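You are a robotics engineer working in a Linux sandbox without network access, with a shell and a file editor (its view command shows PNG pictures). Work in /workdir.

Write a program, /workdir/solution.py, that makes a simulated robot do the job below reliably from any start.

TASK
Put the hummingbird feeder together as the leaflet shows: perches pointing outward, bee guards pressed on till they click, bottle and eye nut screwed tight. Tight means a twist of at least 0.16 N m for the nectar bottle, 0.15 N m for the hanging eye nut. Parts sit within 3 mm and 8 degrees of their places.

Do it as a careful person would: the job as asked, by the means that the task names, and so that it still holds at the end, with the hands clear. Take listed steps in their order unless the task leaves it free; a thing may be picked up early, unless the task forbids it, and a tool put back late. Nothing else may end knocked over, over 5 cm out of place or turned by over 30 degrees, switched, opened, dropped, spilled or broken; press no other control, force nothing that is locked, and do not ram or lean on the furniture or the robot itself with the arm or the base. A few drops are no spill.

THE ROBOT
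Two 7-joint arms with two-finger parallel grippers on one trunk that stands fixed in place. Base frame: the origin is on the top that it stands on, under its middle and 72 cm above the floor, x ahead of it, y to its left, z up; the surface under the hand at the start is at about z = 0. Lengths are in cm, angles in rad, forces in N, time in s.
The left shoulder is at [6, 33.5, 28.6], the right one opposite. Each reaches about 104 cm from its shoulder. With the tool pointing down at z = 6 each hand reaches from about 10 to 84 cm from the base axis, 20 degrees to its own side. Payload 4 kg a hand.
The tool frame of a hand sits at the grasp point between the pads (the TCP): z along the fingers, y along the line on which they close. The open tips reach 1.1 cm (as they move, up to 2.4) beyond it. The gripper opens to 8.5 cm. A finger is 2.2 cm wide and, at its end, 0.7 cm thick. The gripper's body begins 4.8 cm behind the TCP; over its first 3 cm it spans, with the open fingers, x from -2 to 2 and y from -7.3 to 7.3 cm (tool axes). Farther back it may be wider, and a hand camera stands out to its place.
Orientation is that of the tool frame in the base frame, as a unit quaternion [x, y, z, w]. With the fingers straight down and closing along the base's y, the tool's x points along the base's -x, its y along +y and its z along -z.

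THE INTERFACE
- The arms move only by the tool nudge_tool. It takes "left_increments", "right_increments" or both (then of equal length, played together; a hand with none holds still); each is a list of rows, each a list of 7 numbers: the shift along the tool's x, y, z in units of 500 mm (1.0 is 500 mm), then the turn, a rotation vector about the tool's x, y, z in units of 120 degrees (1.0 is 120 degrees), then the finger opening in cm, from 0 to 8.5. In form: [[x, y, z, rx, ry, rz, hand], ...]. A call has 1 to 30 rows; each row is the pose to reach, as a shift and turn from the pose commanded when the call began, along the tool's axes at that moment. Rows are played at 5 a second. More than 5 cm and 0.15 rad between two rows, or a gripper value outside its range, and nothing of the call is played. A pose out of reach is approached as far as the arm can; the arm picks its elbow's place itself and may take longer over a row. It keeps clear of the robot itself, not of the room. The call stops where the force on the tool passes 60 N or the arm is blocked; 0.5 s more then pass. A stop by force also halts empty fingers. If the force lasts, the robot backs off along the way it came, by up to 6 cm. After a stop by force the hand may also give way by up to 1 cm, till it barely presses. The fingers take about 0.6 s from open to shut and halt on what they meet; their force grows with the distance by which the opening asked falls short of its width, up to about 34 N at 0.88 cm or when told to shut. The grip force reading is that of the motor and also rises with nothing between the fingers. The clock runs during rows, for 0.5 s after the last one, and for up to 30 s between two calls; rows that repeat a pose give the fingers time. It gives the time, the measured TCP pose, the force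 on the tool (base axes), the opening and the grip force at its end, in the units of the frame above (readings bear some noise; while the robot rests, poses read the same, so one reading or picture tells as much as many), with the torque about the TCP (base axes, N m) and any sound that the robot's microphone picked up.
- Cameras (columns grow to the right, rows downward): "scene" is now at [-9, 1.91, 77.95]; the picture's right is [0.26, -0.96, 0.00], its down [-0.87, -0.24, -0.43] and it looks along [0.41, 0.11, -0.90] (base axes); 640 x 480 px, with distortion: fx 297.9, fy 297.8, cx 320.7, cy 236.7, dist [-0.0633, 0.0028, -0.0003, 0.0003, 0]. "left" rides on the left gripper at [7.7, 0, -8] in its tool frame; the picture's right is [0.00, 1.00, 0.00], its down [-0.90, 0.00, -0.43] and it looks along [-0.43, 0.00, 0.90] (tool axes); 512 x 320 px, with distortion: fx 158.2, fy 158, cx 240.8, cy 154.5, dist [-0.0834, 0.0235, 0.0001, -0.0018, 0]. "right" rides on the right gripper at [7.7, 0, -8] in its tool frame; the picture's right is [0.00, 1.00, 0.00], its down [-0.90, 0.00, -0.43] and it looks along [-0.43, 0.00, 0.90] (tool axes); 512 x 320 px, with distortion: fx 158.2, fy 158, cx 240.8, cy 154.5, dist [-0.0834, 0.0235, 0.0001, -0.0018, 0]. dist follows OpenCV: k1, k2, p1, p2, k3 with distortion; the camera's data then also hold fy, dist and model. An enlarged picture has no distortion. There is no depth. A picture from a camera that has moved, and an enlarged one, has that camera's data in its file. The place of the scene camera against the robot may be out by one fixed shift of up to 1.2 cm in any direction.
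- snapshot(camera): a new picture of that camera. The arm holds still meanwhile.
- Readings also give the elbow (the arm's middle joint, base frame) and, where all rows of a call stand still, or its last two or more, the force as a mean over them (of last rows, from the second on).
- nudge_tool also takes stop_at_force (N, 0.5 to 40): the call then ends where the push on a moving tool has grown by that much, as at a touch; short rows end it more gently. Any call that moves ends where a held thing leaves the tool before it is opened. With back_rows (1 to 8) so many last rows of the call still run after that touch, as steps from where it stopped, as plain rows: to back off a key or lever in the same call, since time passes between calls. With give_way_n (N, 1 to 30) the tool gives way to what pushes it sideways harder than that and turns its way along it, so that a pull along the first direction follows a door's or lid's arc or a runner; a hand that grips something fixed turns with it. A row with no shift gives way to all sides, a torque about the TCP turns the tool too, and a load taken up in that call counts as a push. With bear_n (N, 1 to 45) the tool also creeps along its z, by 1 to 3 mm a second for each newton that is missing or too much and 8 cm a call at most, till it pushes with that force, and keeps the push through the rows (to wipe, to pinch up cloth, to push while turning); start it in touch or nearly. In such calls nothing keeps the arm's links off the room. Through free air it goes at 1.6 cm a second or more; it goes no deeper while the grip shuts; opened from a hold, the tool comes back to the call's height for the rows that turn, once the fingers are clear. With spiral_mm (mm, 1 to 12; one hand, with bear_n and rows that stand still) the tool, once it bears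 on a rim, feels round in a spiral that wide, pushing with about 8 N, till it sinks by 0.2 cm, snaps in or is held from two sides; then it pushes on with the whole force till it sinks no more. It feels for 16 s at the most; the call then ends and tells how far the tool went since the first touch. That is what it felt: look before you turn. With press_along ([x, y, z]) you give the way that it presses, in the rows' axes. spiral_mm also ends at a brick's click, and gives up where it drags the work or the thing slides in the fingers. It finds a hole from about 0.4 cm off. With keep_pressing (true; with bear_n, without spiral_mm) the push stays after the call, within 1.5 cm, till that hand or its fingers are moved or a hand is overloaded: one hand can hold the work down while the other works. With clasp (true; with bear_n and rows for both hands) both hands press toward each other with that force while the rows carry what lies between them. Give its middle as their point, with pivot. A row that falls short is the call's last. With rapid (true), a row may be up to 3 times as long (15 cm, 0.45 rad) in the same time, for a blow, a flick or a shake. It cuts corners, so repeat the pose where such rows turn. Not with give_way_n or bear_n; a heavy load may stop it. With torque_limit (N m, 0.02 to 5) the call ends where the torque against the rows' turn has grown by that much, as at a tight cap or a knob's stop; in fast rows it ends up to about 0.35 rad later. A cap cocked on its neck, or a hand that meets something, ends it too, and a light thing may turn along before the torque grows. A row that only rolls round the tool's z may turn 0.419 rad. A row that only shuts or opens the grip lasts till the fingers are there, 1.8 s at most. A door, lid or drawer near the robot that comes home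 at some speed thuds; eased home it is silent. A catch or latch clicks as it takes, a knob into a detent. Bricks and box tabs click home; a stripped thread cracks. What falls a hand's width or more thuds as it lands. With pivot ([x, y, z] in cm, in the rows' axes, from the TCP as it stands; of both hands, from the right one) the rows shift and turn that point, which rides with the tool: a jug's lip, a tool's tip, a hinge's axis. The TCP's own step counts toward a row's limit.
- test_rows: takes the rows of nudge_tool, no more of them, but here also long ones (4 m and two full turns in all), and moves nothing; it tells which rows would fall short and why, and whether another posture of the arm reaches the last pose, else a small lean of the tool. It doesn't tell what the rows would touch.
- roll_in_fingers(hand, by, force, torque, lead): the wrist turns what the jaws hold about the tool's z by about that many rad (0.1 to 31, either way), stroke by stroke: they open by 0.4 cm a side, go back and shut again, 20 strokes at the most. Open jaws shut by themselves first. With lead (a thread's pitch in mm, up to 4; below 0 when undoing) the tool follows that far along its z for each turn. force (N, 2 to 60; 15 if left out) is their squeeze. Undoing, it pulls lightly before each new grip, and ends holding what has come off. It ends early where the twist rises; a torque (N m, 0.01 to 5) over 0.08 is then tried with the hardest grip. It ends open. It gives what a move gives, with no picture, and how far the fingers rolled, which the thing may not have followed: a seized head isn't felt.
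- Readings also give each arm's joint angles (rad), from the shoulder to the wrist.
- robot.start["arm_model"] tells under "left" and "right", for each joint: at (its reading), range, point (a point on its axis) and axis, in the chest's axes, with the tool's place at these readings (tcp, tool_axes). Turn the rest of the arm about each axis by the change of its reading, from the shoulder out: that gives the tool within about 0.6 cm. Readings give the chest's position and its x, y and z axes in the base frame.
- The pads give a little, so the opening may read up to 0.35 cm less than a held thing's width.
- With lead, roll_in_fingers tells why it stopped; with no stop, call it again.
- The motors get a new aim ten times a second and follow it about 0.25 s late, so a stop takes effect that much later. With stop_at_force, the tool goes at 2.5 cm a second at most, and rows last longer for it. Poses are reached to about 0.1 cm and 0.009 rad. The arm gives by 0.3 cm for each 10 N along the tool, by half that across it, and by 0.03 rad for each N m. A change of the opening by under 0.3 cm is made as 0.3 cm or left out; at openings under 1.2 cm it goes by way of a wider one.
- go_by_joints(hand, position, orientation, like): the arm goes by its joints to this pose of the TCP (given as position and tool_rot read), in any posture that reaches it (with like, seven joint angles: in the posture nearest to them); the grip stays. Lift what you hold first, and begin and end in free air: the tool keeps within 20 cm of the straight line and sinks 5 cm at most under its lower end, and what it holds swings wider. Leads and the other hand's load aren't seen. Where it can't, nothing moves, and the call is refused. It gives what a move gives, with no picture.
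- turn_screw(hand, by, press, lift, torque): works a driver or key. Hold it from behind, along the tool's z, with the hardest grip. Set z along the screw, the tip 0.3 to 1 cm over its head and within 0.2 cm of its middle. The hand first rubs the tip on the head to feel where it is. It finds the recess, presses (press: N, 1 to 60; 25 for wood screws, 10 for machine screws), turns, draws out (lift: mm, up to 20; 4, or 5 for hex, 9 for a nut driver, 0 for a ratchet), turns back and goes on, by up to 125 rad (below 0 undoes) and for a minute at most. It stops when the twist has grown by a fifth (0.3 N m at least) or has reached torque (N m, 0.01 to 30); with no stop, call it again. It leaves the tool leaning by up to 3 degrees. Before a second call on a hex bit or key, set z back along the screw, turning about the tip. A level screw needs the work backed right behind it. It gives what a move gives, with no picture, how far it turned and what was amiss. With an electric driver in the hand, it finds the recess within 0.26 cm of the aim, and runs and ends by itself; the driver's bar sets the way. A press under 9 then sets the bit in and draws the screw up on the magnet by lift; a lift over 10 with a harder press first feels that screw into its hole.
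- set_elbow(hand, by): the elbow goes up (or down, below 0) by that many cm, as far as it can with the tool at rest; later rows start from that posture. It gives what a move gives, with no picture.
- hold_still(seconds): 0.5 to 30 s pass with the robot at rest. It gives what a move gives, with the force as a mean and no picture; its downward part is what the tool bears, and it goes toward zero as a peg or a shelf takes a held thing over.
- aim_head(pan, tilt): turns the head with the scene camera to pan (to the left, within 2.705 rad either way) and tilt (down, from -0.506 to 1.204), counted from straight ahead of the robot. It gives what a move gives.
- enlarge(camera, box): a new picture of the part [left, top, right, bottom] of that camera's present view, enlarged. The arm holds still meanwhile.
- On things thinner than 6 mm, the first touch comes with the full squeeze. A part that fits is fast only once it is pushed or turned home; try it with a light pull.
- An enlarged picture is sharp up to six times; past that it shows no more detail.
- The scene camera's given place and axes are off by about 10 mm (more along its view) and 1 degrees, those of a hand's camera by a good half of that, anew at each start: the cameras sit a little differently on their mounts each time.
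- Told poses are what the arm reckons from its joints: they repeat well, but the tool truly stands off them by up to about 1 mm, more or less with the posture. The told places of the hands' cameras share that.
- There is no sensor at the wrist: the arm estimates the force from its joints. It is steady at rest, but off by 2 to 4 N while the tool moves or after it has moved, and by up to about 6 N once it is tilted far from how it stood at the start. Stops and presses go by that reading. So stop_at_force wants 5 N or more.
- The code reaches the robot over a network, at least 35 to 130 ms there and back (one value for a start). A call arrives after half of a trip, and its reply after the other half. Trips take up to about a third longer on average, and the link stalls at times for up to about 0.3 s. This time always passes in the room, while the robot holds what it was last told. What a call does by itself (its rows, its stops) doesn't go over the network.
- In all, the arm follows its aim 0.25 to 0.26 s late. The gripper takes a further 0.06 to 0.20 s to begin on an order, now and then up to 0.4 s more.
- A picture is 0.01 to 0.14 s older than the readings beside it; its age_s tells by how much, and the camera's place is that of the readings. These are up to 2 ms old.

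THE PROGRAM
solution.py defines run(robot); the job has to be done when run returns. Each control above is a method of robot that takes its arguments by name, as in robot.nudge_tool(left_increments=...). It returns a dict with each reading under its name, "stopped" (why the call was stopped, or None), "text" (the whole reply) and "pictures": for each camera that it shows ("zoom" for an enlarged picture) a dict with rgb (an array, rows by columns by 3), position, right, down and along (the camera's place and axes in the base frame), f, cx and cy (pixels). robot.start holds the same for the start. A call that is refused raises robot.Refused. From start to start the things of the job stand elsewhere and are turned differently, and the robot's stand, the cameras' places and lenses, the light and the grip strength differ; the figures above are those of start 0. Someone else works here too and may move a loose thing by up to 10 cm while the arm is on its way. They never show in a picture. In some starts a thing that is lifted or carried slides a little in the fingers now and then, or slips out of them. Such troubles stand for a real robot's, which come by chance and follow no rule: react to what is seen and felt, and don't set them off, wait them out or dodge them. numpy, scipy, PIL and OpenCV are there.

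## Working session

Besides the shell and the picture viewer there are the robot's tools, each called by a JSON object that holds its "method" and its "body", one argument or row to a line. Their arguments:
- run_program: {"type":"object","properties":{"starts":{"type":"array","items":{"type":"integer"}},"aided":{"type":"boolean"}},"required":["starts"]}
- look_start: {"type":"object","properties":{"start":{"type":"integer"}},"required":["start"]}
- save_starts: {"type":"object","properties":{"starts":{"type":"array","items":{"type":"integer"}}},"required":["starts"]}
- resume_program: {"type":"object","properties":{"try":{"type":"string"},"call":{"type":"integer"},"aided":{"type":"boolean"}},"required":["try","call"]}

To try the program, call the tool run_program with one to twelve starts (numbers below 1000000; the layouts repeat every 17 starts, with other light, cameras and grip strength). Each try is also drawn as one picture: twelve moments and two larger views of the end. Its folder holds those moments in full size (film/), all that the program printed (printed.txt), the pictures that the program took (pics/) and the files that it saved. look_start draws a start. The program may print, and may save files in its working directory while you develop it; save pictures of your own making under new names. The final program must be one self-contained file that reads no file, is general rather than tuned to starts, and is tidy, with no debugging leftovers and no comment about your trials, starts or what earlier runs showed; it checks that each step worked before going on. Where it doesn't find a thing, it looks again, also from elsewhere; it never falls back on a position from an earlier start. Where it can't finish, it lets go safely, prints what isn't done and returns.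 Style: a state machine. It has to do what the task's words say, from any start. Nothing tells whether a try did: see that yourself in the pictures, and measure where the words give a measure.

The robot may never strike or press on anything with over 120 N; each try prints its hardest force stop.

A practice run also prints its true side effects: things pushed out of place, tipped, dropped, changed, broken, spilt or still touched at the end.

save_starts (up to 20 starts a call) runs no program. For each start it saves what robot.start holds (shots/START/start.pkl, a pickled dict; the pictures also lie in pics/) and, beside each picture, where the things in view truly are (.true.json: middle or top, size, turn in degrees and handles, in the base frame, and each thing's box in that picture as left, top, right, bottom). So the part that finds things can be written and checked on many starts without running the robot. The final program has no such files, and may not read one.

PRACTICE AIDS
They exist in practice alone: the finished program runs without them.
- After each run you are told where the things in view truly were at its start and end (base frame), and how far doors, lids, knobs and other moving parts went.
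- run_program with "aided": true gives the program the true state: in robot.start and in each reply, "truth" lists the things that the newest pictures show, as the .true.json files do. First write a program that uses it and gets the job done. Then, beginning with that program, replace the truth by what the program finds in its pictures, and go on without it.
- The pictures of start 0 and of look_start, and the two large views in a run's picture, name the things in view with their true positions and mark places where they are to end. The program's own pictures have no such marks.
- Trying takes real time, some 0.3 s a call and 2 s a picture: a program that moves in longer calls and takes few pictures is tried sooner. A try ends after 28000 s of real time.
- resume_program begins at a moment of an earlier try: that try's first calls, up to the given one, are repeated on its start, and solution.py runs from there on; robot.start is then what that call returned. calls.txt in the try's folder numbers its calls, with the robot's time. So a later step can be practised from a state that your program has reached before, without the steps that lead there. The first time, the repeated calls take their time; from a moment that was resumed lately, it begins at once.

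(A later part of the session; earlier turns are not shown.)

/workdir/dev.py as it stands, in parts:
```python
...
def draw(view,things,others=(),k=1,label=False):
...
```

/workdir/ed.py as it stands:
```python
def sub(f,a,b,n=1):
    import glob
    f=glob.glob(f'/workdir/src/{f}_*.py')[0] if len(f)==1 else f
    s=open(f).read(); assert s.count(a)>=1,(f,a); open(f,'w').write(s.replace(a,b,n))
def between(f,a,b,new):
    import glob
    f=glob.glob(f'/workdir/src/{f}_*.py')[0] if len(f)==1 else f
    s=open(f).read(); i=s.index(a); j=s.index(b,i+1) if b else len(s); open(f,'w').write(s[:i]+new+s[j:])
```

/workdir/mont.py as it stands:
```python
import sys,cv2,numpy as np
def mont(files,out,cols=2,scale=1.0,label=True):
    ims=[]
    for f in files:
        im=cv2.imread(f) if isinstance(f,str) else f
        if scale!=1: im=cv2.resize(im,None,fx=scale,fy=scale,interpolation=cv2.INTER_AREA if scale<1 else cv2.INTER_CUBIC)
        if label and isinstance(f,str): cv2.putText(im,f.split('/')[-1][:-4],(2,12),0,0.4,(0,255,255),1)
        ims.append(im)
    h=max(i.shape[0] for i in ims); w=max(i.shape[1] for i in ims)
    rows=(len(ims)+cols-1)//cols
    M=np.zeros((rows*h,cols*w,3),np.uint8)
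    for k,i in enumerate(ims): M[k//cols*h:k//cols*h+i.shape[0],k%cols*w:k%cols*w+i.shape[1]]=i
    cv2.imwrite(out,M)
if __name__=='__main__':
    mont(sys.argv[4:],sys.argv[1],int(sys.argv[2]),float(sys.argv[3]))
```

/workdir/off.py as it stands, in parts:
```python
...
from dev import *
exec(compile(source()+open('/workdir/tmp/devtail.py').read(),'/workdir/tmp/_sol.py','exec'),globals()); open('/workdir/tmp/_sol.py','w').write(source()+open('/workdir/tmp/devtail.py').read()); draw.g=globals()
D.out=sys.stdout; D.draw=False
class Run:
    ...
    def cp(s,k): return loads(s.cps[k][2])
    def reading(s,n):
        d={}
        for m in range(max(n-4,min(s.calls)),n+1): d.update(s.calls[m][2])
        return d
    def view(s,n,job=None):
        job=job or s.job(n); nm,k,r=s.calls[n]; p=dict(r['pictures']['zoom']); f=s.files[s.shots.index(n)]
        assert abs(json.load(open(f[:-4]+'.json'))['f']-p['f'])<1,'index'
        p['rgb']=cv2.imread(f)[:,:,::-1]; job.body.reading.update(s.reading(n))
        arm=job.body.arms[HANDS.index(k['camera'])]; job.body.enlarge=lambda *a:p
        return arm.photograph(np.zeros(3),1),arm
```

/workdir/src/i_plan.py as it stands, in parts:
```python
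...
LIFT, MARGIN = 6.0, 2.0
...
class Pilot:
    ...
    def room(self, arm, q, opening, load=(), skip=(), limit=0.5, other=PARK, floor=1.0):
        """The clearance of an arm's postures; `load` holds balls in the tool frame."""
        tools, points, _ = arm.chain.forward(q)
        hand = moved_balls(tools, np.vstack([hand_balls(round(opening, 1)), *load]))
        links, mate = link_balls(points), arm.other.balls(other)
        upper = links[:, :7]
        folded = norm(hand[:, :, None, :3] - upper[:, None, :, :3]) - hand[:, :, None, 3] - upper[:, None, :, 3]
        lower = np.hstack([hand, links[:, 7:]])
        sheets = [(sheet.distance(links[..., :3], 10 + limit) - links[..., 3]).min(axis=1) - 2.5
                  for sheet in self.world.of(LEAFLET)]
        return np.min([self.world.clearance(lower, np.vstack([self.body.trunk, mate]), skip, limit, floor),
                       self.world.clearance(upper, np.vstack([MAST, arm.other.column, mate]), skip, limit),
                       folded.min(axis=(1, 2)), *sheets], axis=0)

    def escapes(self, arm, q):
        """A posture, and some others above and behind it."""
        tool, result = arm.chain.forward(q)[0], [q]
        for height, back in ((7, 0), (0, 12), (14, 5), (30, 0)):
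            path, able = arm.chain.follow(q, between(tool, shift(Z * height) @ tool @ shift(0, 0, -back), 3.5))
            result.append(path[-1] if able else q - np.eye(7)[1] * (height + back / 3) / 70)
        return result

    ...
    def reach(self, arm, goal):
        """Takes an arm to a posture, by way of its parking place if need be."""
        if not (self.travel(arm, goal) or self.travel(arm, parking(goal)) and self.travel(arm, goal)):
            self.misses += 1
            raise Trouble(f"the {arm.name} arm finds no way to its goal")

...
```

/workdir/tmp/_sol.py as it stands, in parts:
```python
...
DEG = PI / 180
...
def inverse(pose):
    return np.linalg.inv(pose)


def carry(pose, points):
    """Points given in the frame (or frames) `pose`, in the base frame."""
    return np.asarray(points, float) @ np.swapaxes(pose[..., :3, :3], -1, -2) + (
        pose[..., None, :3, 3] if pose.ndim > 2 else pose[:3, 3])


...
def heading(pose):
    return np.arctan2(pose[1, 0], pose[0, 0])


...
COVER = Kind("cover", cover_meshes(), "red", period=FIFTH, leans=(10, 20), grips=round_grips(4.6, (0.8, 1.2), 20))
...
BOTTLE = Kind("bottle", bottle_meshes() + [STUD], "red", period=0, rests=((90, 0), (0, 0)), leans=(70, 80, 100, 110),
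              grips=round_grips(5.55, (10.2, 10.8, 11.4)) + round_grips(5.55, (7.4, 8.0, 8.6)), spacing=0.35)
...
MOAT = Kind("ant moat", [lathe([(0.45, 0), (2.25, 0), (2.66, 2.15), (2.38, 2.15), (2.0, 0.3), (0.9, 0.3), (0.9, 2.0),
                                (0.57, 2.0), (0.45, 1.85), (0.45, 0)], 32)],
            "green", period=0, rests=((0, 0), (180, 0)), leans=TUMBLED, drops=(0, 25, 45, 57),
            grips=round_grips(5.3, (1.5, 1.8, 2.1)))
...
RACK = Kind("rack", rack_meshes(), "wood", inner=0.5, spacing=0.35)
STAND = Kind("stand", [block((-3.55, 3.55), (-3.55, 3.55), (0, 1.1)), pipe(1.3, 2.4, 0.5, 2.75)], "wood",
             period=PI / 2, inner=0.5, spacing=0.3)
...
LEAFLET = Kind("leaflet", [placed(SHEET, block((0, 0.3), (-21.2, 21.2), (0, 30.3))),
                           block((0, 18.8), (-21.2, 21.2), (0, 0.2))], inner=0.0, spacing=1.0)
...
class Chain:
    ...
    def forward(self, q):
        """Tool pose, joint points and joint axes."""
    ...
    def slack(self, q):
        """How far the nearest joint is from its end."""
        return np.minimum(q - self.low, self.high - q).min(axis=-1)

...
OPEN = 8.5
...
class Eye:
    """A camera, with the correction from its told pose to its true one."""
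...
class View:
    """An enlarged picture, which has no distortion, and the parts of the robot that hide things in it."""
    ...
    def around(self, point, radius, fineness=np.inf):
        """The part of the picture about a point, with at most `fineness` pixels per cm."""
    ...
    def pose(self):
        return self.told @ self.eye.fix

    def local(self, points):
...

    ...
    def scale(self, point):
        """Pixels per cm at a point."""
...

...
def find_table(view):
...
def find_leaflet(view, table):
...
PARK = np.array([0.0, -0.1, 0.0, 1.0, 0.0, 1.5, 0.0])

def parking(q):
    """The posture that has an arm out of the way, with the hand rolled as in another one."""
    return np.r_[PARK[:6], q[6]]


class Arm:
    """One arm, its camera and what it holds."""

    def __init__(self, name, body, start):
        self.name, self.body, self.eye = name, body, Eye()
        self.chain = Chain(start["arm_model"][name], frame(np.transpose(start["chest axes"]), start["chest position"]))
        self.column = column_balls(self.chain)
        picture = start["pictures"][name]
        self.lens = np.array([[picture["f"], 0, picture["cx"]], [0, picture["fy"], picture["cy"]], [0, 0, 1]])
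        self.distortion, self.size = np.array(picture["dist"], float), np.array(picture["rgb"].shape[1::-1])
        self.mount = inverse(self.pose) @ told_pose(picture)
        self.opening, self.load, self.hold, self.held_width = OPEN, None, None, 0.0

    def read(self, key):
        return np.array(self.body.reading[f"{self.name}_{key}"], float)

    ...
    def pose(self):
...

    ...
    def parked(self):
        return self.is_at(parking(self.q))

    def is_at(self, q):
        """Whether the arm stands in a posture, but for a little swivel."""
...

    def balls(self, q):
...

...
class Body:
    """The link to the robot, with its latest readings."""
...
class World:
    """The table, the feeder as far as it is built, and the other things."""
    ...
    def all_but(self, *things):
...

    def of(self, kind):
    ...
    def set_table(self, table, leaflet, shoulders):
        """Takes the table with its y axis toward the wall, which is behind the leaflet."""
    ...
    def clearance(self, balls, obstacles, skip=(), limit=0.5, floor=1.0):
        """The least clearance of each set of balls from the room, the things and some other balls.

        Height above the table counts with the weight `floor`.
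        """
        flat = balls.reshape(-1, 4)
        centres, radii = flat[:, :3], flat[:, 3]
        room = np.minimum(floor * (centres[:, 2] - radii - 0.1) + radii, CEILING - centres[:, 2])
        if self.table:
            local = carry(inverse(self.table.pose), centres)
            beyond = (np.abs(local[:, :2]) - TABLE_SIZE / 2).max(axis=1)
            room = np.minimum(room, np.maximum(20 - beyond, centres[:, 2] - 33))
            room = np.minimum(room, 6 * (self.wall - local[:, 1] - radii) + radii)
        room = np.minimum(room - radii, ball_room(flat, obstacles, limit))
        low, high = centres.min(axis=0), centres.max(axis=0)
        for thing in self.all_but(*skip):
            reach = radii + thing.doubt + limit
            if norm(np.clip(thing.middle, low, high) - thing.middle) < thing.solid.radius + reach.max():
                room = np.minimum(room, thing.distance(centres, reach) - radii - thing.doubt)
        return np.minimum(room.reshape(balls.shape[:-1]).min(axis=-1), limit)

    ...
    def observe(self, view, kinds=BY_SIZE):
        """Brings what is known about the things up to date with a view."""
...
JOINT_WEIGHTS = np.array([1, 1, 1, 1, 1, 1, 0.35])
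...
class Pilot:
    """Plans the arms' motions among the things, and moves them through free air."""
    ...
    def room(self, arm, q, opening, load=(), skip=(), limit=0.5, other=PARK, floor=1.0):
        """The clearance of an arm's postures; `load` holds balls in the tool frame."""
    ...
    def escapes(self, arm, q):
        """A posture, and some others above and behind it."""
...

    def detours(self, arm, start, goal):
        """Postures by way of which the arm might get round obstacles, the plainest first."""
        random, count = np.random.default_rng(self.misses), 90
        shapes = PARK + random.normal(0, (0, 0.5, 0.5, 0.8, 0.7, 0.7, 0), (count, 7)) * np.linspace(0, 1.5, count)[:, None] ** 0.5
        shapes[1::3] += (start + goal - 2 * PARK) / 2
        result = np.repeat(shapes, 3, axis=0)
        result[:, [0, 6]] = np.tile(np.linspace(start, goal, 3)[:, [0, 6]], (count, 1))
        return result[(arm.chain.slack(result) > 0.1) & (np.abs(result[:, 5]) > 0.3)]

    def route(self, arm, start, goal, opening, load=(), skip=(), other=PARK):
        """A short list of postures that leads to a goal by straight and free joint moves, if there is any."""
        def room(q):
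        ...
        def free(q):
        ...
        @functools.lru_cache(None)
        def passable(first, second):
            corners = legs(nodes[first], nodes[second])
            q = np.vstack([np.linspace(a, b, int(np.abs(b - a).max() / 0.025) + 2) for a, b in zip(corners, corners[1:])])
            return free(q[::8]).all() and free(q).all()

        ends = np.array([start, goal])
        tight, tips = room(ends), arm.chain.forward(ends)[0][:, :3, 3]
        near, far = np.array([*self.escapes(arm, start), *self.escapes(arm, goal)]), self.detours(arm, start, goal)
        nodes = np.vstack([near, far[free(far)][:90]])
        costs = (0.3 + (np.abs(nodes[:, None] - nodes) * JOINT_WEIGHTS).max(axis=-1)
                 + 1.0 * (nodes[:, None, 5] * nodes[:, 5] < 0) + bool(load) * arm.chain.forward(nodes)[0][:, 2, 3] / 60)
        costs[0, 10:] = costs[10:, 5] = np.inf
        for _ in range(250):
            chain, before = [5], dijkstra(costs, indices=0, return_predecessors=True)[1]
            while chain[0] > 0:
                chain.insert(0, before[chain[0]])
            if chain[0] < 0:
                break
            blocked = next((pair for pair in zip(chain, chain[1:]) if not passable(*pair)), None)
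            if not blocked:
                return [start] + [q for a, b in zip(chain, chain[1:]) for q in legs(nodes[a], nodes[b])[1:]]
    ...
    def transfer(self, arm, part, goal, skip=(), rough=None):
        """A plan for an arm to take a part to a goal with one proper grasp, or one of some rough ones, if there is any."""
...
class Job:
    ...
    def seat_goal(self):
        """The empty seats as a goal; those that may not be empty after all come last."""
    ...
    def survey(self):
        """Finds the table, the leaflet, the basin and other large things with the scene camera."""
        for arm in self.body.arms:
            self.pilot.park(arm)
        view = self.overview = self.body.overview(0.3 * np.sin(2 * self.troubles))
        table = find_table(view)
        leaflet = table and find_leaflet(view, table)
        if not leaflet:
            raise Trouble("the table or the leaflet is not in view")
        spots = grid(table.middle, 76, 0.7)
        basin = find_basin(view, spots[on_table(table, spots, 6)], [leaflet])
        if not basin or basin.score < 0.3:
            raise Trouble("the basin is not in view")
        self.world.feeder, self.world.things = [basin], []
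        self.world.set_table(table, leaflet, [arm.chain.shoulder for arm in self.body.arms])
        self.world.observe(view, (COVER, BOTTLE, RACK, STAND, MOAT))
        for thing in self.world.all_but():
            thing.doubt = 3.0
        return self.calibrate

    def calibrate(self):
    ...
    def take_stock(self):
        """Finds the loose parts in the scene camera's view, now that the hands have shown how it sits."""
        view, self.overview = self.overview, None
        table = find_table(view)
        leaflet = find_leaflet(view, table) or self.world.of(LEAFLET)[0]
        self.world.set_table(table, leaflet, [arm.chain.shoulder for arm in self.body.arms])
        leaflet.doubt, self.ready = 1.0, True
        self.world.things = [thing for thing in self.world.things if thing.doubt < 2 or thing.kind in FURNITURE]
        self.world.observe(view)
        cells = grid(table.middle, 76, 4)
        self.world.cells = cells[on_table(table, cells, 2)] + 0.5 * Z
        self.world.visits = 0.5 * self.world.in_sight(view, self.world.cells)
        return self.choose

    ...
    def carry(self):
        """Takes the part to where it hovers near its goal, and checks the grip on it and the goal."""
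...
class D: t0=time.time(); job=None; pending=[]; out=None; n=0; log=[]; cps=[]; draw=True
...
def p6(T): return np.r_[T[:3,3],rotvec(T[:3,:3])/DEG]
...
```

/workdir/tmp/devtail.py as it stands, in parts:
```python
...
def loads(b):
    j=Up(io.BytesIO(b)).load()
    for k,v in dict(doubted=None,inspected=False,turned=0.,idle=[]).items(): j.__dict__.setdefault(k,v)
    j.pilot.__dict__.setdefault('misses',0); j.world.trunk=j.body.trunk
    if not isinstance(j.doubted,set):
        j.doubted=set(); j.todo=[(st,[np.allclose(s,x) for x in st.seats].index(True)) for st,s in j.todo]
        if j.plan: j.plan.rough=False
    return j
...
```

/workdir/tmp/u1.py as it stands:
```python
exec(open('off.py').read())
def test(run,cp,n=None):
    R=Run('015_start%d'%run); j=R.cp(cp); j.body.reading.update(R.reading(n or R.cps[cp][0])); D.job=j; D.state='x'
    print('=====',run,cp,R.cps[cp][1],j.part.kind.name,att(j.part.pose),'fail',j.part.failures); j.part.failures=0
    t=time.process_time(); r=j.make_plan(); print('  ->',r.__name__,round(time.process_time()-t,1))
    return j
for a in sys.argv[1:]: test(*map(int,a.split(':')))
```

```bash
cd /workdir && cat > tmp/u2.py <<'EOF'
exec(open('off.py').read())
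R=Run('015_start58'); j=R.cp(121); j.body.reading.update(R.reading(R.cps[121][0])); D.job=j; D.state='x'
P=j.pilot; calls=[]
old=Pilot.route
class Stop(Exception): pass
def route(s,arm,start,goal,opening,load=(),skip=(),other=PARK):
    t=time.process_time(); r=old(s,arm,start,goal,opening,load,skip,other)
    print(arm.name,start,goal,bool(load),'->',r and len(r),round(time.process_time()-t,1), s.room(arm,np.array([start,goal]),opening,load,skip,2.1,other,.28))
    if not r: calls.append((arm,start,goal,opening,load,skip,other)); raise Stop
    return r
Pilot.route=route
j.part.failures=0
for arm in j.body.arms:
    try: P.transfer(arm,j.part,j.seat_goal())
    except Stop: pass
for arm,start,goal,opening,load,skip,other in calls:
    print(arm.name,arm.chain.low,arm.chain.high, 'wall',j.world.wall, 'table',p6(j.world.table.pose), 'leaflet',p6(j.world.of(LEAFLET)[0].pose))
    for q in (start,goal):
        e=np.array(P.escapes(arm,q)); print(P.room(arm,e,opening,load,skip,9,other,.28), arm.chain.forward(e)[0][:,:3,3].round().tolist())
    far=P.detours(arm,start,goal); r=P.room(arm,far,opening,load,skip,2.1,other,.28); print(len(far),(r>2).sum(),[( (r>2)&(np.abs(far[:,0]-a)<1e-6)).sum() for a in np.linspace(start,goal,3)[:,0]])
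    print(arm.chain.forward(goal)[1].round().tolist(), arm.chain.forward(goal)[0])
EOF
export OMP_NUM_THREADS=1; timeout 550 python tmp/u2.py 2>&1 | cut -c1-250; grep -n "^\[4[0-4]\]" runs/015_start57/log.txt; ls runs/015_start57 | grep "^v01[5-7]" | tr '\n' ' '
```

```text
left [ 0.   -0.1   0.    1.    0.    1.5   1.45] [ 2.29  0.5  -0.08  2.13  0.44  0.5   1.45] False -> None 4.1 [2.1  1.39]
right [ 0.  -0.1  0.   1.   0.   1.5 -2.5] [ 2.69  0.87  0.97  1.74 -0.72  1.14 -2.5 ] False -> None 4.0 [-15.64   1.39]
left [-3.05 -2.2  -3.05  0.03 -3.05 -2.04 -3.05] [3.05 2.2  3.05 2.46 3.05 2.04 3.05] wall 41.5 table [  38.2    14.35    0.01    0.07    0.05 -134.71] leaflet [ 67.33  17.15  -0.01   0.03  -0.05 -36.54]
[9.   2.6  0.75 6.6  6.67] [[47.0, 33.0, 67.0], [47.0, 33.0, 74.0], [39.0, 33.0, 76.0], [38.0, 33.0, 75.0], [28.0, 33.0, 81.0]]
[ 1.39  2.53  4.78  3.1  -0.03] [[-16.0, 3.0, 8.0], [-16.0, 3.0, 15.0], [-17.0, 5.0, 19.0], [-17.0, 4.0, 26.0], [-16.0, 3.0, 38.0]]
192 114 [np.int64(49), np.int64(44), np.int64(21)]
[[6.0, 33.0, 16.0], [6.0, 33.0, 29.0], [0.0, 25.0, 47.0], [-7.0, 17.0, 65.0], [-15.0, 11.0, 47.0], [-19.0, 8.0, 38.0], [-17.0, 5.0, 22.0]] [[ -0.49   0.87   0.09 -16.14]
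 [  0.85   0.5   -0.15   3.15]
 [ -0.17  -0.    -0.98   7.55]
 [  0.     0.     0.     1.  ]]
right [-3.05 -2.2  -3.05  0.03 -3.05 -2.04 -3.05] [3.05 2.2  3.05 2.46 3.05 2.04 3.05] wall 41.5 table [  38.2    14.35    0.01    0.07    0.05 -134.71] leaflet [ 67.33  17.15  -0.01   0.03  -0.05 -36.54]
[-15.64 -15.63   0.76   6.6    6.67] [[47.0, -33.0, 67.0], [47.0, -33.0, 74.0], [39.0, -33.0, 76.0], [38.0, -33.0, 75.0], [28.0, -33.0, 81.0]]
[ 1.39  1.63  1.12 -1.39 -4.25] [[-16.0, 3.0, 8.0], [-16.0, 3.0, 15.0], [-17.0, 5.0, 19.0], [-17.0, 4.0, 26.0], [-16.0, 3.0, 38.0]]
186 82 [np.int64(12), np.int64(42), np.int64(28)]
[[6.0, -33.0, 16.0], [6.0, -33.0, 29.0], [-8.0, -25.0, 42.0], [-23.0, -18.0, 55.0], [-20.0, -1.0, 44.0], [-19.0, 8.0, 38.0], [-17.0, 5.0, 22.0]] [[  0.49  -0.87   0.09 -16.14]
 [ -0.85  -0.5   -0.15   3.15]
 [  0.17   0.    -0.98   7.55]
 [  0.     0.     0.     1.  ]]
73:[40] #164 t=324 cpu=81 w=677 choose 
74:[41] #164 t=324 cpu=81 w=677 look flower [67.14 -2.8  -0.  ] tilt 0 s 0.76
75:[42] #172 t=338 cpu=87 w=702 make_plan flower [67.22 -3.03  0.69] tilt 178 s 0.50
100:[43] #172 t=338 cpu=87 w=702 choose 
101:[44] #172 t=338 cpu=87 w=702 look flower [ 23.36 -23.72   0.  ] tilt 0 s 0.65
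v0152.jpg v0164.jpg v0167.jpg v0168.jpg v0172.jpg v0177.jpg v0178.jpg 
```

```bash
cd /workdir && cat dev.py | head -60; ls shots | tr '\n' ' '; python - <<'EOF'
import json,glob
f=sorted(glob.glob('/workdir/shots/7/pics/*scene*.true.json'))[0]
d=json.load(open(f)); print(type(d)); 
for t in (d if isinstance(d,list) else d.get('things',d)): print(str(t)[:160])
EOF
```

```text
"""Offline helpers."""
import glob,json,pickle,sys,time,cv2,numpy as np
from mont import mont
np.set_printoptions(precision=2,suppress=True,linewidth=170)
def source(*names): return ''.join(open(f).read() for f in sorted(glob.glob('/workdir/src/*.py')) if not names or f.split('/')[-1][0] in names)
def load(g,*names):
    open('/workdir/tmp/_sol.py','w').write(source(*names)); exec(compile(source(*names),'/workdir/tmp/_sol.py','exec'),g); draw.g=g
def pic(path):
    d=json.load(open(path[:-4]+'.json')); d['rgb']=cv2.imread(path)[:,:,::-1]; return d
def draw(view,things,others=(),k=1,label=False):
    im=cv2.resize(view.rgb[:,:,::-1].clip(0,255).astype(np.uint8),None,fx=k,fy=k,interpolation=cv2.INTER_CUBIC if k>1 else cv2.INTER_AREA)
    for b in things:
        o=draw.g['Outline'](view,b,[c for c in (*others,*things) if c is not b],1200)
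        if not len(o.points): continue
        _,px,_=o.locate()
        for p,r in zip(px,o.rim):
            x,y=np.rint((p+.5)*k-.5).astype(int); im[y:y+1+(k>1.5),x:x+1+(k>1.5)]=(255,0,255) if r else (255,120,0)
        if label: cv2.putText(im,f'{b.kind.name.split()[-1][:2]}{b.score*100:.0f}',tuple(((px.max(0))*k).astype(int).tolist()),0,.38,(255,0,0),1)
    return im
def truth(s):
    T=[]
    for f in glob.glob(f'/workdir/shots/{s%17}/pics/*.true.json'):
        for t in json.load(open(f))['things']:
            if not any(t['centre']==u['centre'] for u in T): T.append(t)
    return T
0 1 10 11 12 13 14 15 16 2 3 4 5 6 7 8 9 <class 'dict'>
{'name': 'feeder basin', 'centre': [34.9, 21.5, 2.0], 'size': [16.5, 17.3, 4.0], 'yaw': 143.0, 'tilt': 0, 'foot_top_z': [0.0, 4.1], 'box': [317, 133, 384, 192]}
{'name': 'basin cover', 'centre': [59.1, 30.3, 0.7], 'size': [14.4, 14.4, 1.4], 'yaw': 78.0, 'tilt': 0, 'foot_top_z': [0.0, 1.4], 'box': [337, 71, 387, 109]}
{'name': 'feeder flower', 'centre': [28.6, 37.4, 0.5], 'size': [3.2, 3.3, 0.9], 'yaw': -81.0, 'tilt': 0, 'foot_top_z': [0.0, 0.9], 'box': [275, 146, 290, 159]}
{'name': 'feeder perch', 'centre': [52.8, 60.0, 0.7], 'size': [4.4, 3.6, 2.5], 'yaw': -157.0, 'tilt': 23, 'foot_top_z': [-1.3, 2.6], 'box': [258, 54, 271, 70]}
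{'name': 'feeder flower', 'centre': [14.1, 7.1, 0.5], 'size': [3.2, 3.3, 0.9], 'yaw': -19.0, 'tilt': 0, 'foot_top_z': [0.0, 0.9], 'box': [348, 247, 364, 262]}
{'name': 'feeder perch', 'centre': [35.2, 48.2, 0.7], 'size': [4.4, 3.6, 2.5], 'yaw': 125.0, 'tilt': 23, 'foot_top_z': [-1.3, 2.6], 'box': [257, 112, 272, 126]}
{'name': 'feeder flower', 'centre': [34.3, -3.1, 0.5], 'size': [3.2, 3.3, 0.9], 'yaw': -173.0, 'tilt': 0, 'foot_top_z': [0.0, 0.9], 'box': [425, 200, 440, 214]}
{'name': 'feeder perch', 'centre': [59.7, 45.7, 0.7], 'size': [4.4, 3.6, 2.5], 'yaw': -93.0, 'tilt': 23, 'foot_top_z': [-1.3, 2.6], 'box': [311, 58, 327, 73]}
{'name': 'feeder flower', 'centre': [24.5, 29.5, 0.5], 'size': [3.2, 3.3, 0.9], 'yaw': -54.0, 'tilt': 0, 'foot_top_z': [0.0, 0.9], 'box': [292, 171, 306, 185]}
{'name': 'feeder perch', 'centre': [66.7, 30.0, 0.9], 'size': [4.4, 3.6, 2.5], 'yaw': -36.0, 'tilt': 29, 'foot_top_z': [-1.3, 3.0], 'box': [368, 65, 383, 75]}
{'name': 'feeder flower', 'centre': [-15.2, 2.0, 0.5], 'size': [3.2, 3.3, 0.9], 'yaw': -111.0, 'tilt': 0, 'foot_top_z': [0.0, 0.9], 'box': [300, 371, 314, 389]}
{'name': 'feeder perch', 'centre': [57.4, 30.8, 1.5], 'size': [4.4, 3.6, 2.5], 'yaw': 47.0, 'tilt': 7, 'foot_top_z': [0.0, 3.0], 'box': [349, 81, 362, 96]}
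{'name': 'ant moat', 'centre': [0.1, 22.2, 1.1], 'size': [5.2, 5.2, 2.2], 'yaw': 179.0, 'tilt': 0, 'foot_top_z': [0.0, 2.2], 'box': [257, 259, 281, 281]}
{'name': 'bee guard', 'centre': [10.5, 22.0, 0.8], 'size': [1.7, 1.7, 1.6], 'yaw': -137.0, 'tilt': 0, 'foot_top_z': [0.0, 1.6], 'box': [291, 232, 299, 239]}
{'name': 'bee guard', 'centre': [46.4, 15.2, 0.8], 'size': [1.7, 1.7, 1.6], 'yaw': 166.0, 'tilt': 0, 'foot_top_z': [0.0, 1.6], 'box': [385, 137, 392, 144]}
{'name': 'bee guard', 'centre': [2.8, 10.8, 0.8], 'size': [1.7, 1.7, 1.6], 'yaw': 28.0, 'tilt': 0, 'foot_top_z': [0.0, 1.6], 'box': [314, 283, 322, 290]}
```

View /workdir/runs/015_start58/film.png

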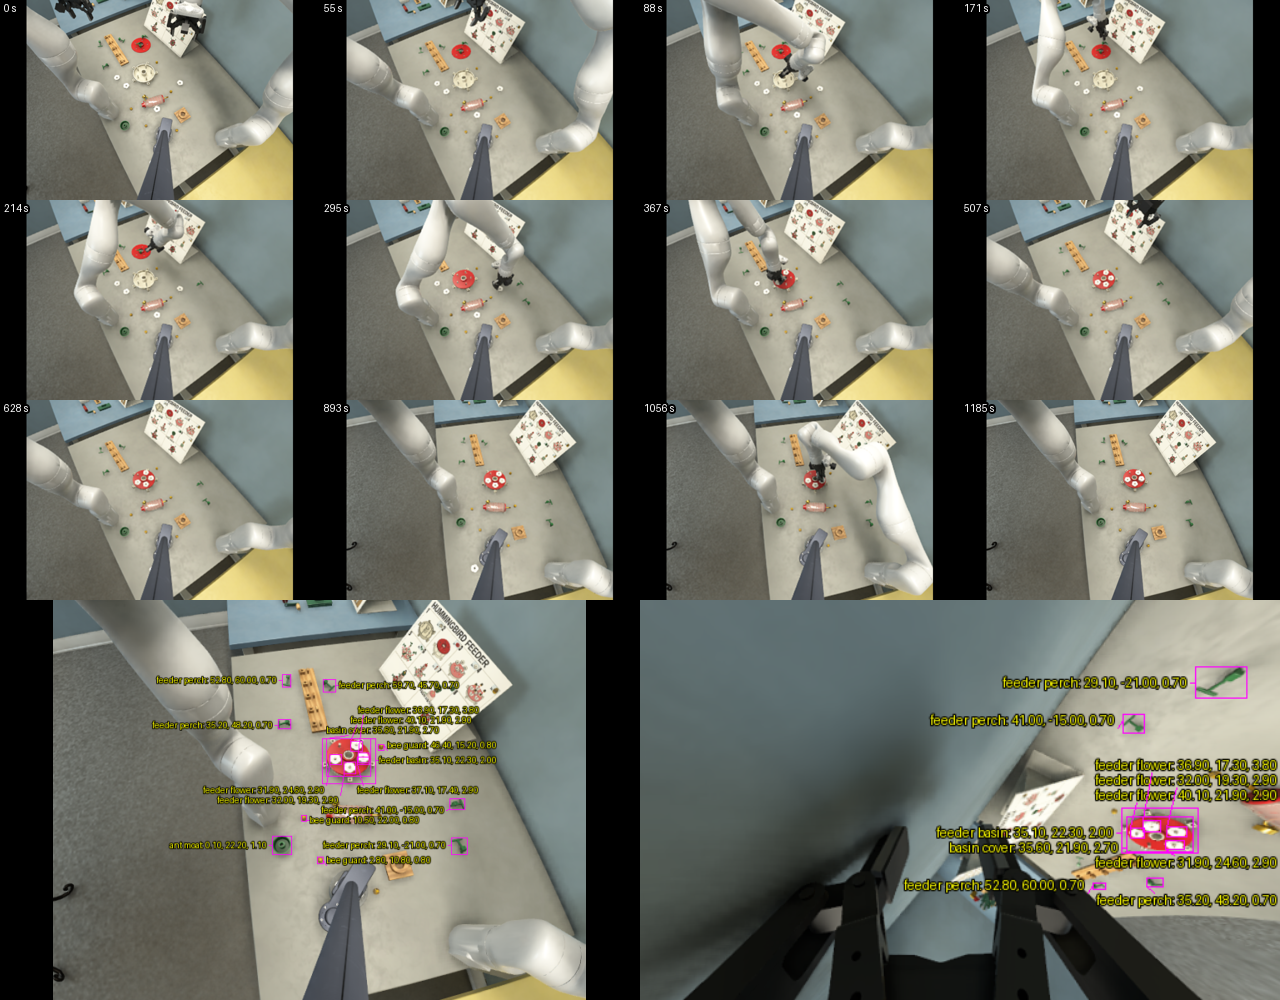

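```bash
cd /workdir && cat > tmp/u3.py <<'EOF'
exec(open('off.py').read())
class Rb: pass
for s in range(17):
    st=pickle.load(open(f'shots/{s}/start.pkl','rb')); r=Rb(); r.start=st; b=Body(r)
    p=dict(st['pictures']['scene']); K=np.array([[p['f'],0,p['cx']],[0,p['fy'],p['cy']],[0,0,1]])
    K2=K*[[3],[3],[1]]; m=cv2.initUndistortRectifyMap(K,np.array(p['dist']),None,K2,(1920,1440),cv2.CV_32FC1)
    p['rgb']=cv2.remap(np.ascontiguousarray(p['rgb']),*m,cv2.INTER_CUBIC); p['f']*=3; p['cx']*=3; p['cy']*=3
    v=View(p,Eye(),balls=np.vstack([b.trunk,*(a.balls(a.q) for a in b.arms)]))
    t=find_table(v); l=find_leaflet(v,t); w=World(b.trunk); w.set_table(t,l,[a.chain.shoulder for a in b.arms])
    def y(balls): return (carry(inverse(w.table.pose),balls[:,:3])[:,1]+balls[:,3]).max()
    print(s,'table',w.table.pose[:2,3].round(),round(heading(w.table.pose)/DEG),'s',round(t.score,2),'wall',round(w.wall,1),'start',np.array([y(a.balls(a.q)) for a in b.arms]).round(),'park',np.array([y(a.balls(PARK)) for a in b.arms]).round(),'col',np.array([y(a.column) for a in b.arms]).round())
EOF
export OMP_NUM_THREADS=1; timeout 550 python tmp/u3.py 2>&1 | cut -c1-250
```

```text
0 table [36. 18.] -90 s 0.6 wall 41.5 start [12. 19.] park [13. 14.] col [-24. -23.]
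1 table [35. 16.] -91 s 0.4 wall 41.5 start [15.  8.] park [14. 15.] col [-23. -23.]
2 table [36. 16.] -90 s 0.51 wall 41.5 start [20. 14.] park [13. 13.] col [-24. -24.]
3 table [50. -3.] -180 s 0.43 wall 41.5 start [-25.  37.] park [-28.  38.] col [-30.  37.]
4 table [52.  0.] -179 s 0.4 wall 41.5 start [-12.  41.] park [-25.  41.] col [-28.  39.]
5 table [ 37. -24.] -89 s 0.35 wall 41.5 start [23.  8.] park [13. 13.] col [-24. -25.]
6 table [35. 17.] -89 s 0.53 wall 41.5 start [17. 24.] park [15. 14.] col [-22. -23.]
7 table [45. 20.] -136 s 0.21 wall 41.5 start [-21.  19.] park [-3. 45.] col [-30.  19.]
8 table [55.  0.] -179 s 0.48 wall 41.5 start [-15.  40.] park [-25.  41.] col [-28.  39.]
9 table [52. -2.] -180 s 0.38 wall 41.5 start [-21.  35.] park [-27.  39.] col [-30.  37.]
10 table [ 37. -22.] -90 s 0.44 wall 41.5 start [  7. -10.] park [14. 13.] col [-24. -24.]
11 table [52. -2.] -180 s 0.33 wall 41.5 start [-11.  41.] park [-26.  39.] col [-29.  38.]
12 table [57. -0.] -1 s 0.47 wall 41.7 start [56. -4.] park [ 41. -25.] col [ 40. -28.]
13 table [45. -0.] -1 s 0.37 wall 41.5 start [ 39. -25.] park [ 41. -25.] col [ 39. -28.]
14 table [ 38. -19.] -90 s 0.38 wall 41.5 start [23. 15.] park [12. 12.] col [-25. -25.]
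15 table [36. 11.] -89 s 0.4 wall 41.5 start [15. 14.] park [14. 13.] col [-23. -24.]
16 table [51.  1.] -180 s 0.47 wall 42.5 start [-7. 42.] park [-24.  42.] col [-27.  40.]
```

```bash
cd /workdir && python - <<'EOF'
import cv2,glob,pickle,numpy as np
from mont import mont
ims=[]
for s in (12,16):
    st=pickle.load(open(f'shots/{s}/start.pkl','rb')); print(s,st['left_position'],st['right_position'],st['left_joint angles'],st['left_elbow'])
    ims.append(np.ascontiguousarray(st['pictures']['scene']['rgb'][:,:,::-1]))
    ims.append(cv2.resize(np.ascontiguousarray(st['pictures']['left' if s==12 else 'right']['rgb'][:,:,::-1]),(640,400)))
mont(ims,'tmp/a.png',2)
EOF
```

```text
12 [39.53, 23.5, 34.06] [44.43, -12.0, 25.9] [-0.75, 0.592, -1.702, 1.627, 0.586, 1.595, 2.182] [21.91, 49.61, 63.91]
16 [43.38, 15.22, 25.54] [43.42, -15.08, 28.2] [-0.037, 0.377, -0.663, 1.653, 0.246, 1.197, 2.457] [21.09, 34.21, 67.8]
```

View /workdir/tmp/a.png

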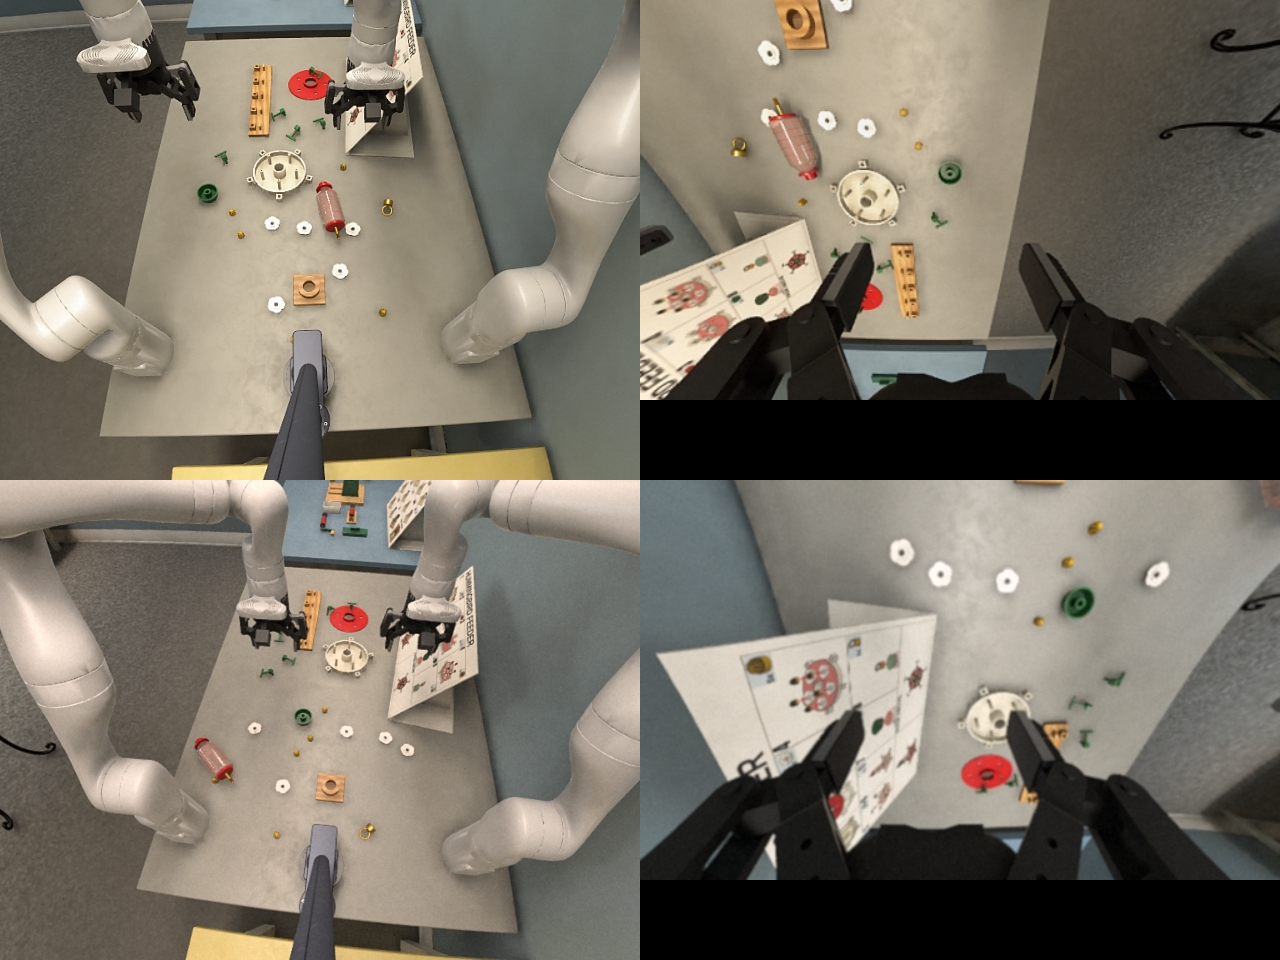

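```bash
cd /workdir && cat > tmp/e3.py <<'EOF'
exec(open('ed.py').read())
between('g','def parking(q):','class Arm:','')
sub('g','''        self.opening, self.load, self.hold, self.held_width = OPEN, None, None, 0.0
''','''        self.opening, self.load, self.hold, self.held_width = OPEN, None, None, 0.0
        self.home = PARK
''')
sub('g','''        return self.is_at(parking(self.q))
''','''        return self.is_at(self.parking(self.q))

    def parking(self, q):
        """The posture that has the arm out of the way, with the hand rolled as in another one."""
        return np.r_[self.home[:6], q[6]]
''')
s=open('src/i_plan.py').read()
s=s.replace('other=PARK','other=None').replace('arm.other.balls(other)','arm.other.balls(arm.other.home if other is None else other)')
s=s.replace('(arm, parking(','(arm, arm.parking(')
open('src/i_plan.py','w').write(s)
sub('i','''    def escapes(self''','''    def choose_homes(self):
        """Turns the arms' parking postures away from the wall as far as needed."""
        for arm in self.body.arms:
            homes = PARK + np.outer((0, 0.15, -0.15, 0.3, -0.3, 0.45, -0.45), np.eye(7)[0])
            rooms = [self.room(arm, home + np.outer(np.arange(-2, 4), np.eye(7)[6]), OPEN, limit=MARGIN).min() for home in homes]
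            arm.home = homes[np.argmax(rooms)]

    def escapes(self''')
sub('h','''            room = np.minimum(room, 6 * (self.wall - local[:, 1] - radii) + radii)
''','''            ahead = self.wall - local[:, 1] - radii
            room = np.minimum(room, np.maximum(6 * ahead, ahead) + radii)
''')
sub('j','''        self.world.observe(view, (COVER, BOTTLE, RACK, STAND, MOAT))
        for thing in self.world.all_but():
            thing.doubt = 3.0
''','''        self.world.observe(view, (COVER, BOTTLE, RACK, STAND, MOAT))
        for thing in self.world.all_but():
            thing.doubt = 3.0
        self.pilot.choose_homes()
''')
sub('j','''        leaflet.doubt, self.ready = 1.0, True
''','''        self.pilot.choose_homes()
        leaflet.doubt, self.ready = 1.0, True
''')
sub('tmp/devtail.py',"""        j.doubted=set();""","""        for a in j.body.arms: a.home=PARK
        if j.world.table: j.pilot.choose_homes()
        j.doubted=set();""")
EOF
python tmp/e3.py; grep -n "parking(" src/*.py | cut -c1-140; cat > tmp/u2.py <<'EOF'
exec(open('off.py').read())
R=Run('015_start58'); j=R.cp(121); j.body.reading.update(R.reading(R.cps[121][0])); D.job=j; D.state='x'
P=j.pilot; arm=j.body.arms[0]; print([a.home for a in j.body.arms])
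start=np.array([0,-.1,0,1,0,1.5,1.45]); goal=np.array([ 2.29,0.5,-0.08,2.13,0.44,0.5,1.45]); op=5.4
room=lambda q:P.room(arm,q,op,(),(),2.1,None,.28)
far=P.detours(arm,start,goal); far=far[(room(far)>2)&(np.abs(far[:,0]-goal[0])<1e-6)]
E=P.escapes(arm,goal)
for q in far:
    a=q.copy(); a[0]=0
    print(q, 'fold',room(np.linspace(start,a,30)).min().round(1),'sweep',room(np.linspace(a,q,60)).min().round(1),'unfold',np.array([room(np.linspace(q,e,40)).min() for e in E]).round(1))
EOF
export OMP_NUM_THREADS=1; timeout 550 python tmp/u2.py 2>&1 | cut -c1-250
```

```text
src/g_robot.py:50:        return self.is_at(self.parking(self.q))
src/g_robot.py:52:    def parking(self, q):
src/i_plan.py:233:        if not (self.travel(arm, goal) or self.travel(arm, arm.parking(goal)) and self.travel(arm, goal)):
src/i_plan.py:239:            self.reach(arm, arm.parking(arm.q))
src/i_plan.py:352:                if (place and self.route(arm, arm.parking(pick.backed), pick.backed, pick.opening, skip=skip[1:])
[array([ 0. , -0.1,  0. ,  1. ,  0. ,  1.5,  0. ]), array([ 0.3, -0.1,  0. ,  1. ,  0. ,  1.5,  0. ])]
[ 2.29  0.23 -0.17  1.52  0.19  1.1   1.45] fold 2.1 sweep -6.0 unfold [ 1.5  2.1  2.1  2.1 -0. ]
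[ 2.29  0.26 -0.25  1.56  0.38  0.69  1.45] fold 2.1 sweep -5.7 unfold [ 1.5  2.1  2.1  2.1 -0. ]
[ 2.29  0.03 -0.22  0.81 -0.11  1.2   1.45] fold 2.1 sweep -7.0 unfold [-0.9 -1.  -0.3 -0.9 -2.2]
[ 2.29  0.1  -0.21  1.66  0.56  1.05  1.45] fold 2.1 sweep -5.7 unfold [ 1.5  2.1  2.1  2.1 -0. ]
[ 2.29 -0.34  0.32  0.86  0.03  1.15  1.45] fold 2.1 sweep 2.1 unfold [-11.  -11.1 -11.4 -10.9 -10.9]
[ 2.29 -0.26 -0.07  1.9  -0.02  1.54  1.45] fold 2.1 sweep 2.1 unfold [ 1.5  2.1  2.1  2.1 -0. ]
[ 2.29 -0.76 -0.44  1.59 -0.02  1.37  1.45] fold 2.1 sweep 2.1 unfold [ 1.5  2.1  2.1  2.1 -0.1]
[ 2.29 -0.   -0.2   1.89 -0.1   0.71  1.45] fold 2.1 sweep -5.7 unfold [ 1.5  2.1  2.1  2.1 -0. ]
[ 2.29  0.72 -0.28  1.33 -0.1   1.78  1.45] fold 2.1 sweep -6.8 unfold [ 1.5  2.1  2.1  2.1 -0. ]
[ 2.29 -0.11  1.07  1.52 -0.8   0.67  1.45] fold 2.1 sweep 2.1 unfold [-7.3 -6.6 -5.7 -6.1 -5.7]
[ 2.29 -0.23  0.45  1.36  0.67  0.74  1.45] fold 2.1 sweep 2.1 unfold [-5.1 -5.7 -6.3 -5.1 -6.3]
[ 2.29 -0.25  0.98  0.8  -0.66  1.61  1.45] fold 2.1 sweep 2.1 unfold [-5.7 -7.4 -7.1 -7.9 -8.4]
[ 2.29 -0.46  0.31  1.53 -0.36  1.59  1.45] fold 2.1 sweep 2.1 unfold [-3.  -1.7  0.1 -0.1 -2.6]
[ 2.29 -0.08 -0.22  0.89  0.03  1.    1.45] fold 2.1 sweep -6.4 unfold [-0.6 -0.5  0.4 -0.2 -1.8]
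[ 2.29  0.08 -0.11  0.68  0.74  0.83  1.45] fold 2.1 sweep 0.9 unfold [-3.3 -3.3 -3.3 -4.3 -5.4]
[ 2.29  0.03 -0.67  1.46 -0.14  1.72  1.45] fold 2.1 sweep -6.8 unfold [ 1.5  2.1  2.1  2.1 -0. ]
[ 2.29 -0.25  0.02  1.08 -0.28  1.53  1.45] fold 2.1 sweep -7.2 unfold [-3.6 -2.8 -1.6 -1.7 -2.7]
[2.29 0.3  1.03 1.89 0.93 1.11 1.45] fold 2.1 sweep 2.1 unfold [-6.2 -7.2 -7.4 -6.9 -6.8]
[ 2.29 -1.13 -0.5   1.4   1.35  1.12  1.45] fold 1.9 sweep -0.4 unfold [-4.4 -3.1 -2.4 -2.8 -2.5]
[ 2.29 -0.52  0.06  1.27 -1.32  1.77  1.45] fold 2.1 sweep -1.7 unfold [-0.5  0.3  1.3  0.7 -1.8]
[ 2.29  0.06 -0.01  0.81 -0.56  1.28  1.45] fold 2.1 sweep -7.6 unfold [-5.3 -5.2 -4.4 -4.5 -4.4]
[ 2.29 -0.52 -1.04  1.03 -1.51  1.23  1.45] fold -7.7 sweep -4.8 unfold [ 1.5  2.1  2.1  2.1 -0. ]
```

```bash
cd /workdir && cat > tmp/e4.py <<'EOF'
exec(open('ed.py').read())
between('i','    def detours(self','    def route(','''    def detours(self, arm, start, goal):
        """Postures by way of which the arm might get round obstacles, and what each costs extra."""
        folded = [PARK, (0, -0.5, 0, 1.9, 0, 1.5, 0), (0, -0.75, 0, 2.2, 0, 1.1, 0), (0, -0.8, 0, 1.5, 0, 1.5, 0)]
        scatter = np.random.default_rng(self.misses).normal(0, 0.4, (24, 7))
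        shapes = np.vstack([folded, (start + goal) / 4 + PARK / 2 + scatter])
        q = np.repeat(shapes, 3, axis=0)
        q[:, [0, 6]] = np.tile(np.linspace(start, goal, 3)[:, [0, 6]], (len(shapes), 1))
        able = (arm.chain.slack(q) > 0.1) & (np.abs(q[:, 5]) > 0.3)
        return q[able], (np.arange(len(q)) >= 3 * len(folded))[able] * 1.5

''')
between('i','        near, far = np.array(','        for _ in range(250)','''        far, extra = self.detours(arm, start, goal)
        able = free(far)
        nodes = np.vstack([*self.escapes(arm, start), *self.escapes(arm, goal), far[able]])
        extra = np.r_[np.zeros(10), extra[able]] + bool(load) * arm.chain.forward(nodes)[0][:, 2, 3] / 60
        costs = 0.3 + (np.abs(nodes[:, None] - nodes) * JOINT_WEIGHTS).max(axis=-1) + (nodes[:, None, 5] * nodes[:, 5] < 0) + extra
''')
EOF
python tmp/e4.py; export OMP_NUM_THREADS=1; timeout 550 python tmp/u1.py 58:121 58:127 55:178 2>&1 | cut -c1-170 | head -50
```

```text
===== 58 121 look flower [-15.61   2.06  -0.  ] tilt 0 fail 0
   transfer right seat 0  14.26 lean 10>10 w 3.6 open 5.4 5.4 to [36.68 25.67  2.42] tilt 0
  -> pick 14.3
===== 58 127 make_plan flower [-15.02   2.06   0.06] tilt 0 fail 1
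   transfer left seat 0  4.93 lean 10>10 w 3.6 open 5.4 5.4 to [36.31 16.5   2.4 ] tilt 0
  -> pick 4.9
===== 55 178 make_plan perch [33.35  1.61  1.29] tilt 23 fail 0
   transfer right seat 0  3.91 lean 23>0 w 1.3 open 3.1 3.1 to [ 56.29 -13.37   1.79] tilt 0
  -> pick 3.9
```

```bash
cd /workdir && cat > tmp/u4.py <<'EOF'
exec(open('off.py').read())
R=Run('015_start57'); ims=[]
for n in (168,172):
    j=R.cp(42); v,arm=R.view(n,j); p=j.part
    v2=v.around(p.middle,2.3); k=420/v2.size[0]
    ims+= [draw(v2,[],k=k),draw(v2,[p],k=k)]
    print(n,v.scale(p.middle),v.pose[:3,3]-p.middle)
mont(ims,'tmp/a.png',4)
EOF
export OMP_NUM_THREADS=1; timeout 550 python tmp/u4.py 2>&1 | cut -c1-170 | head -50
```

```text
168 38.7432894081479 [-3.64 -7.91 22.77]
172 30.66705629618067 [-8.17  3.81 22.81]
```

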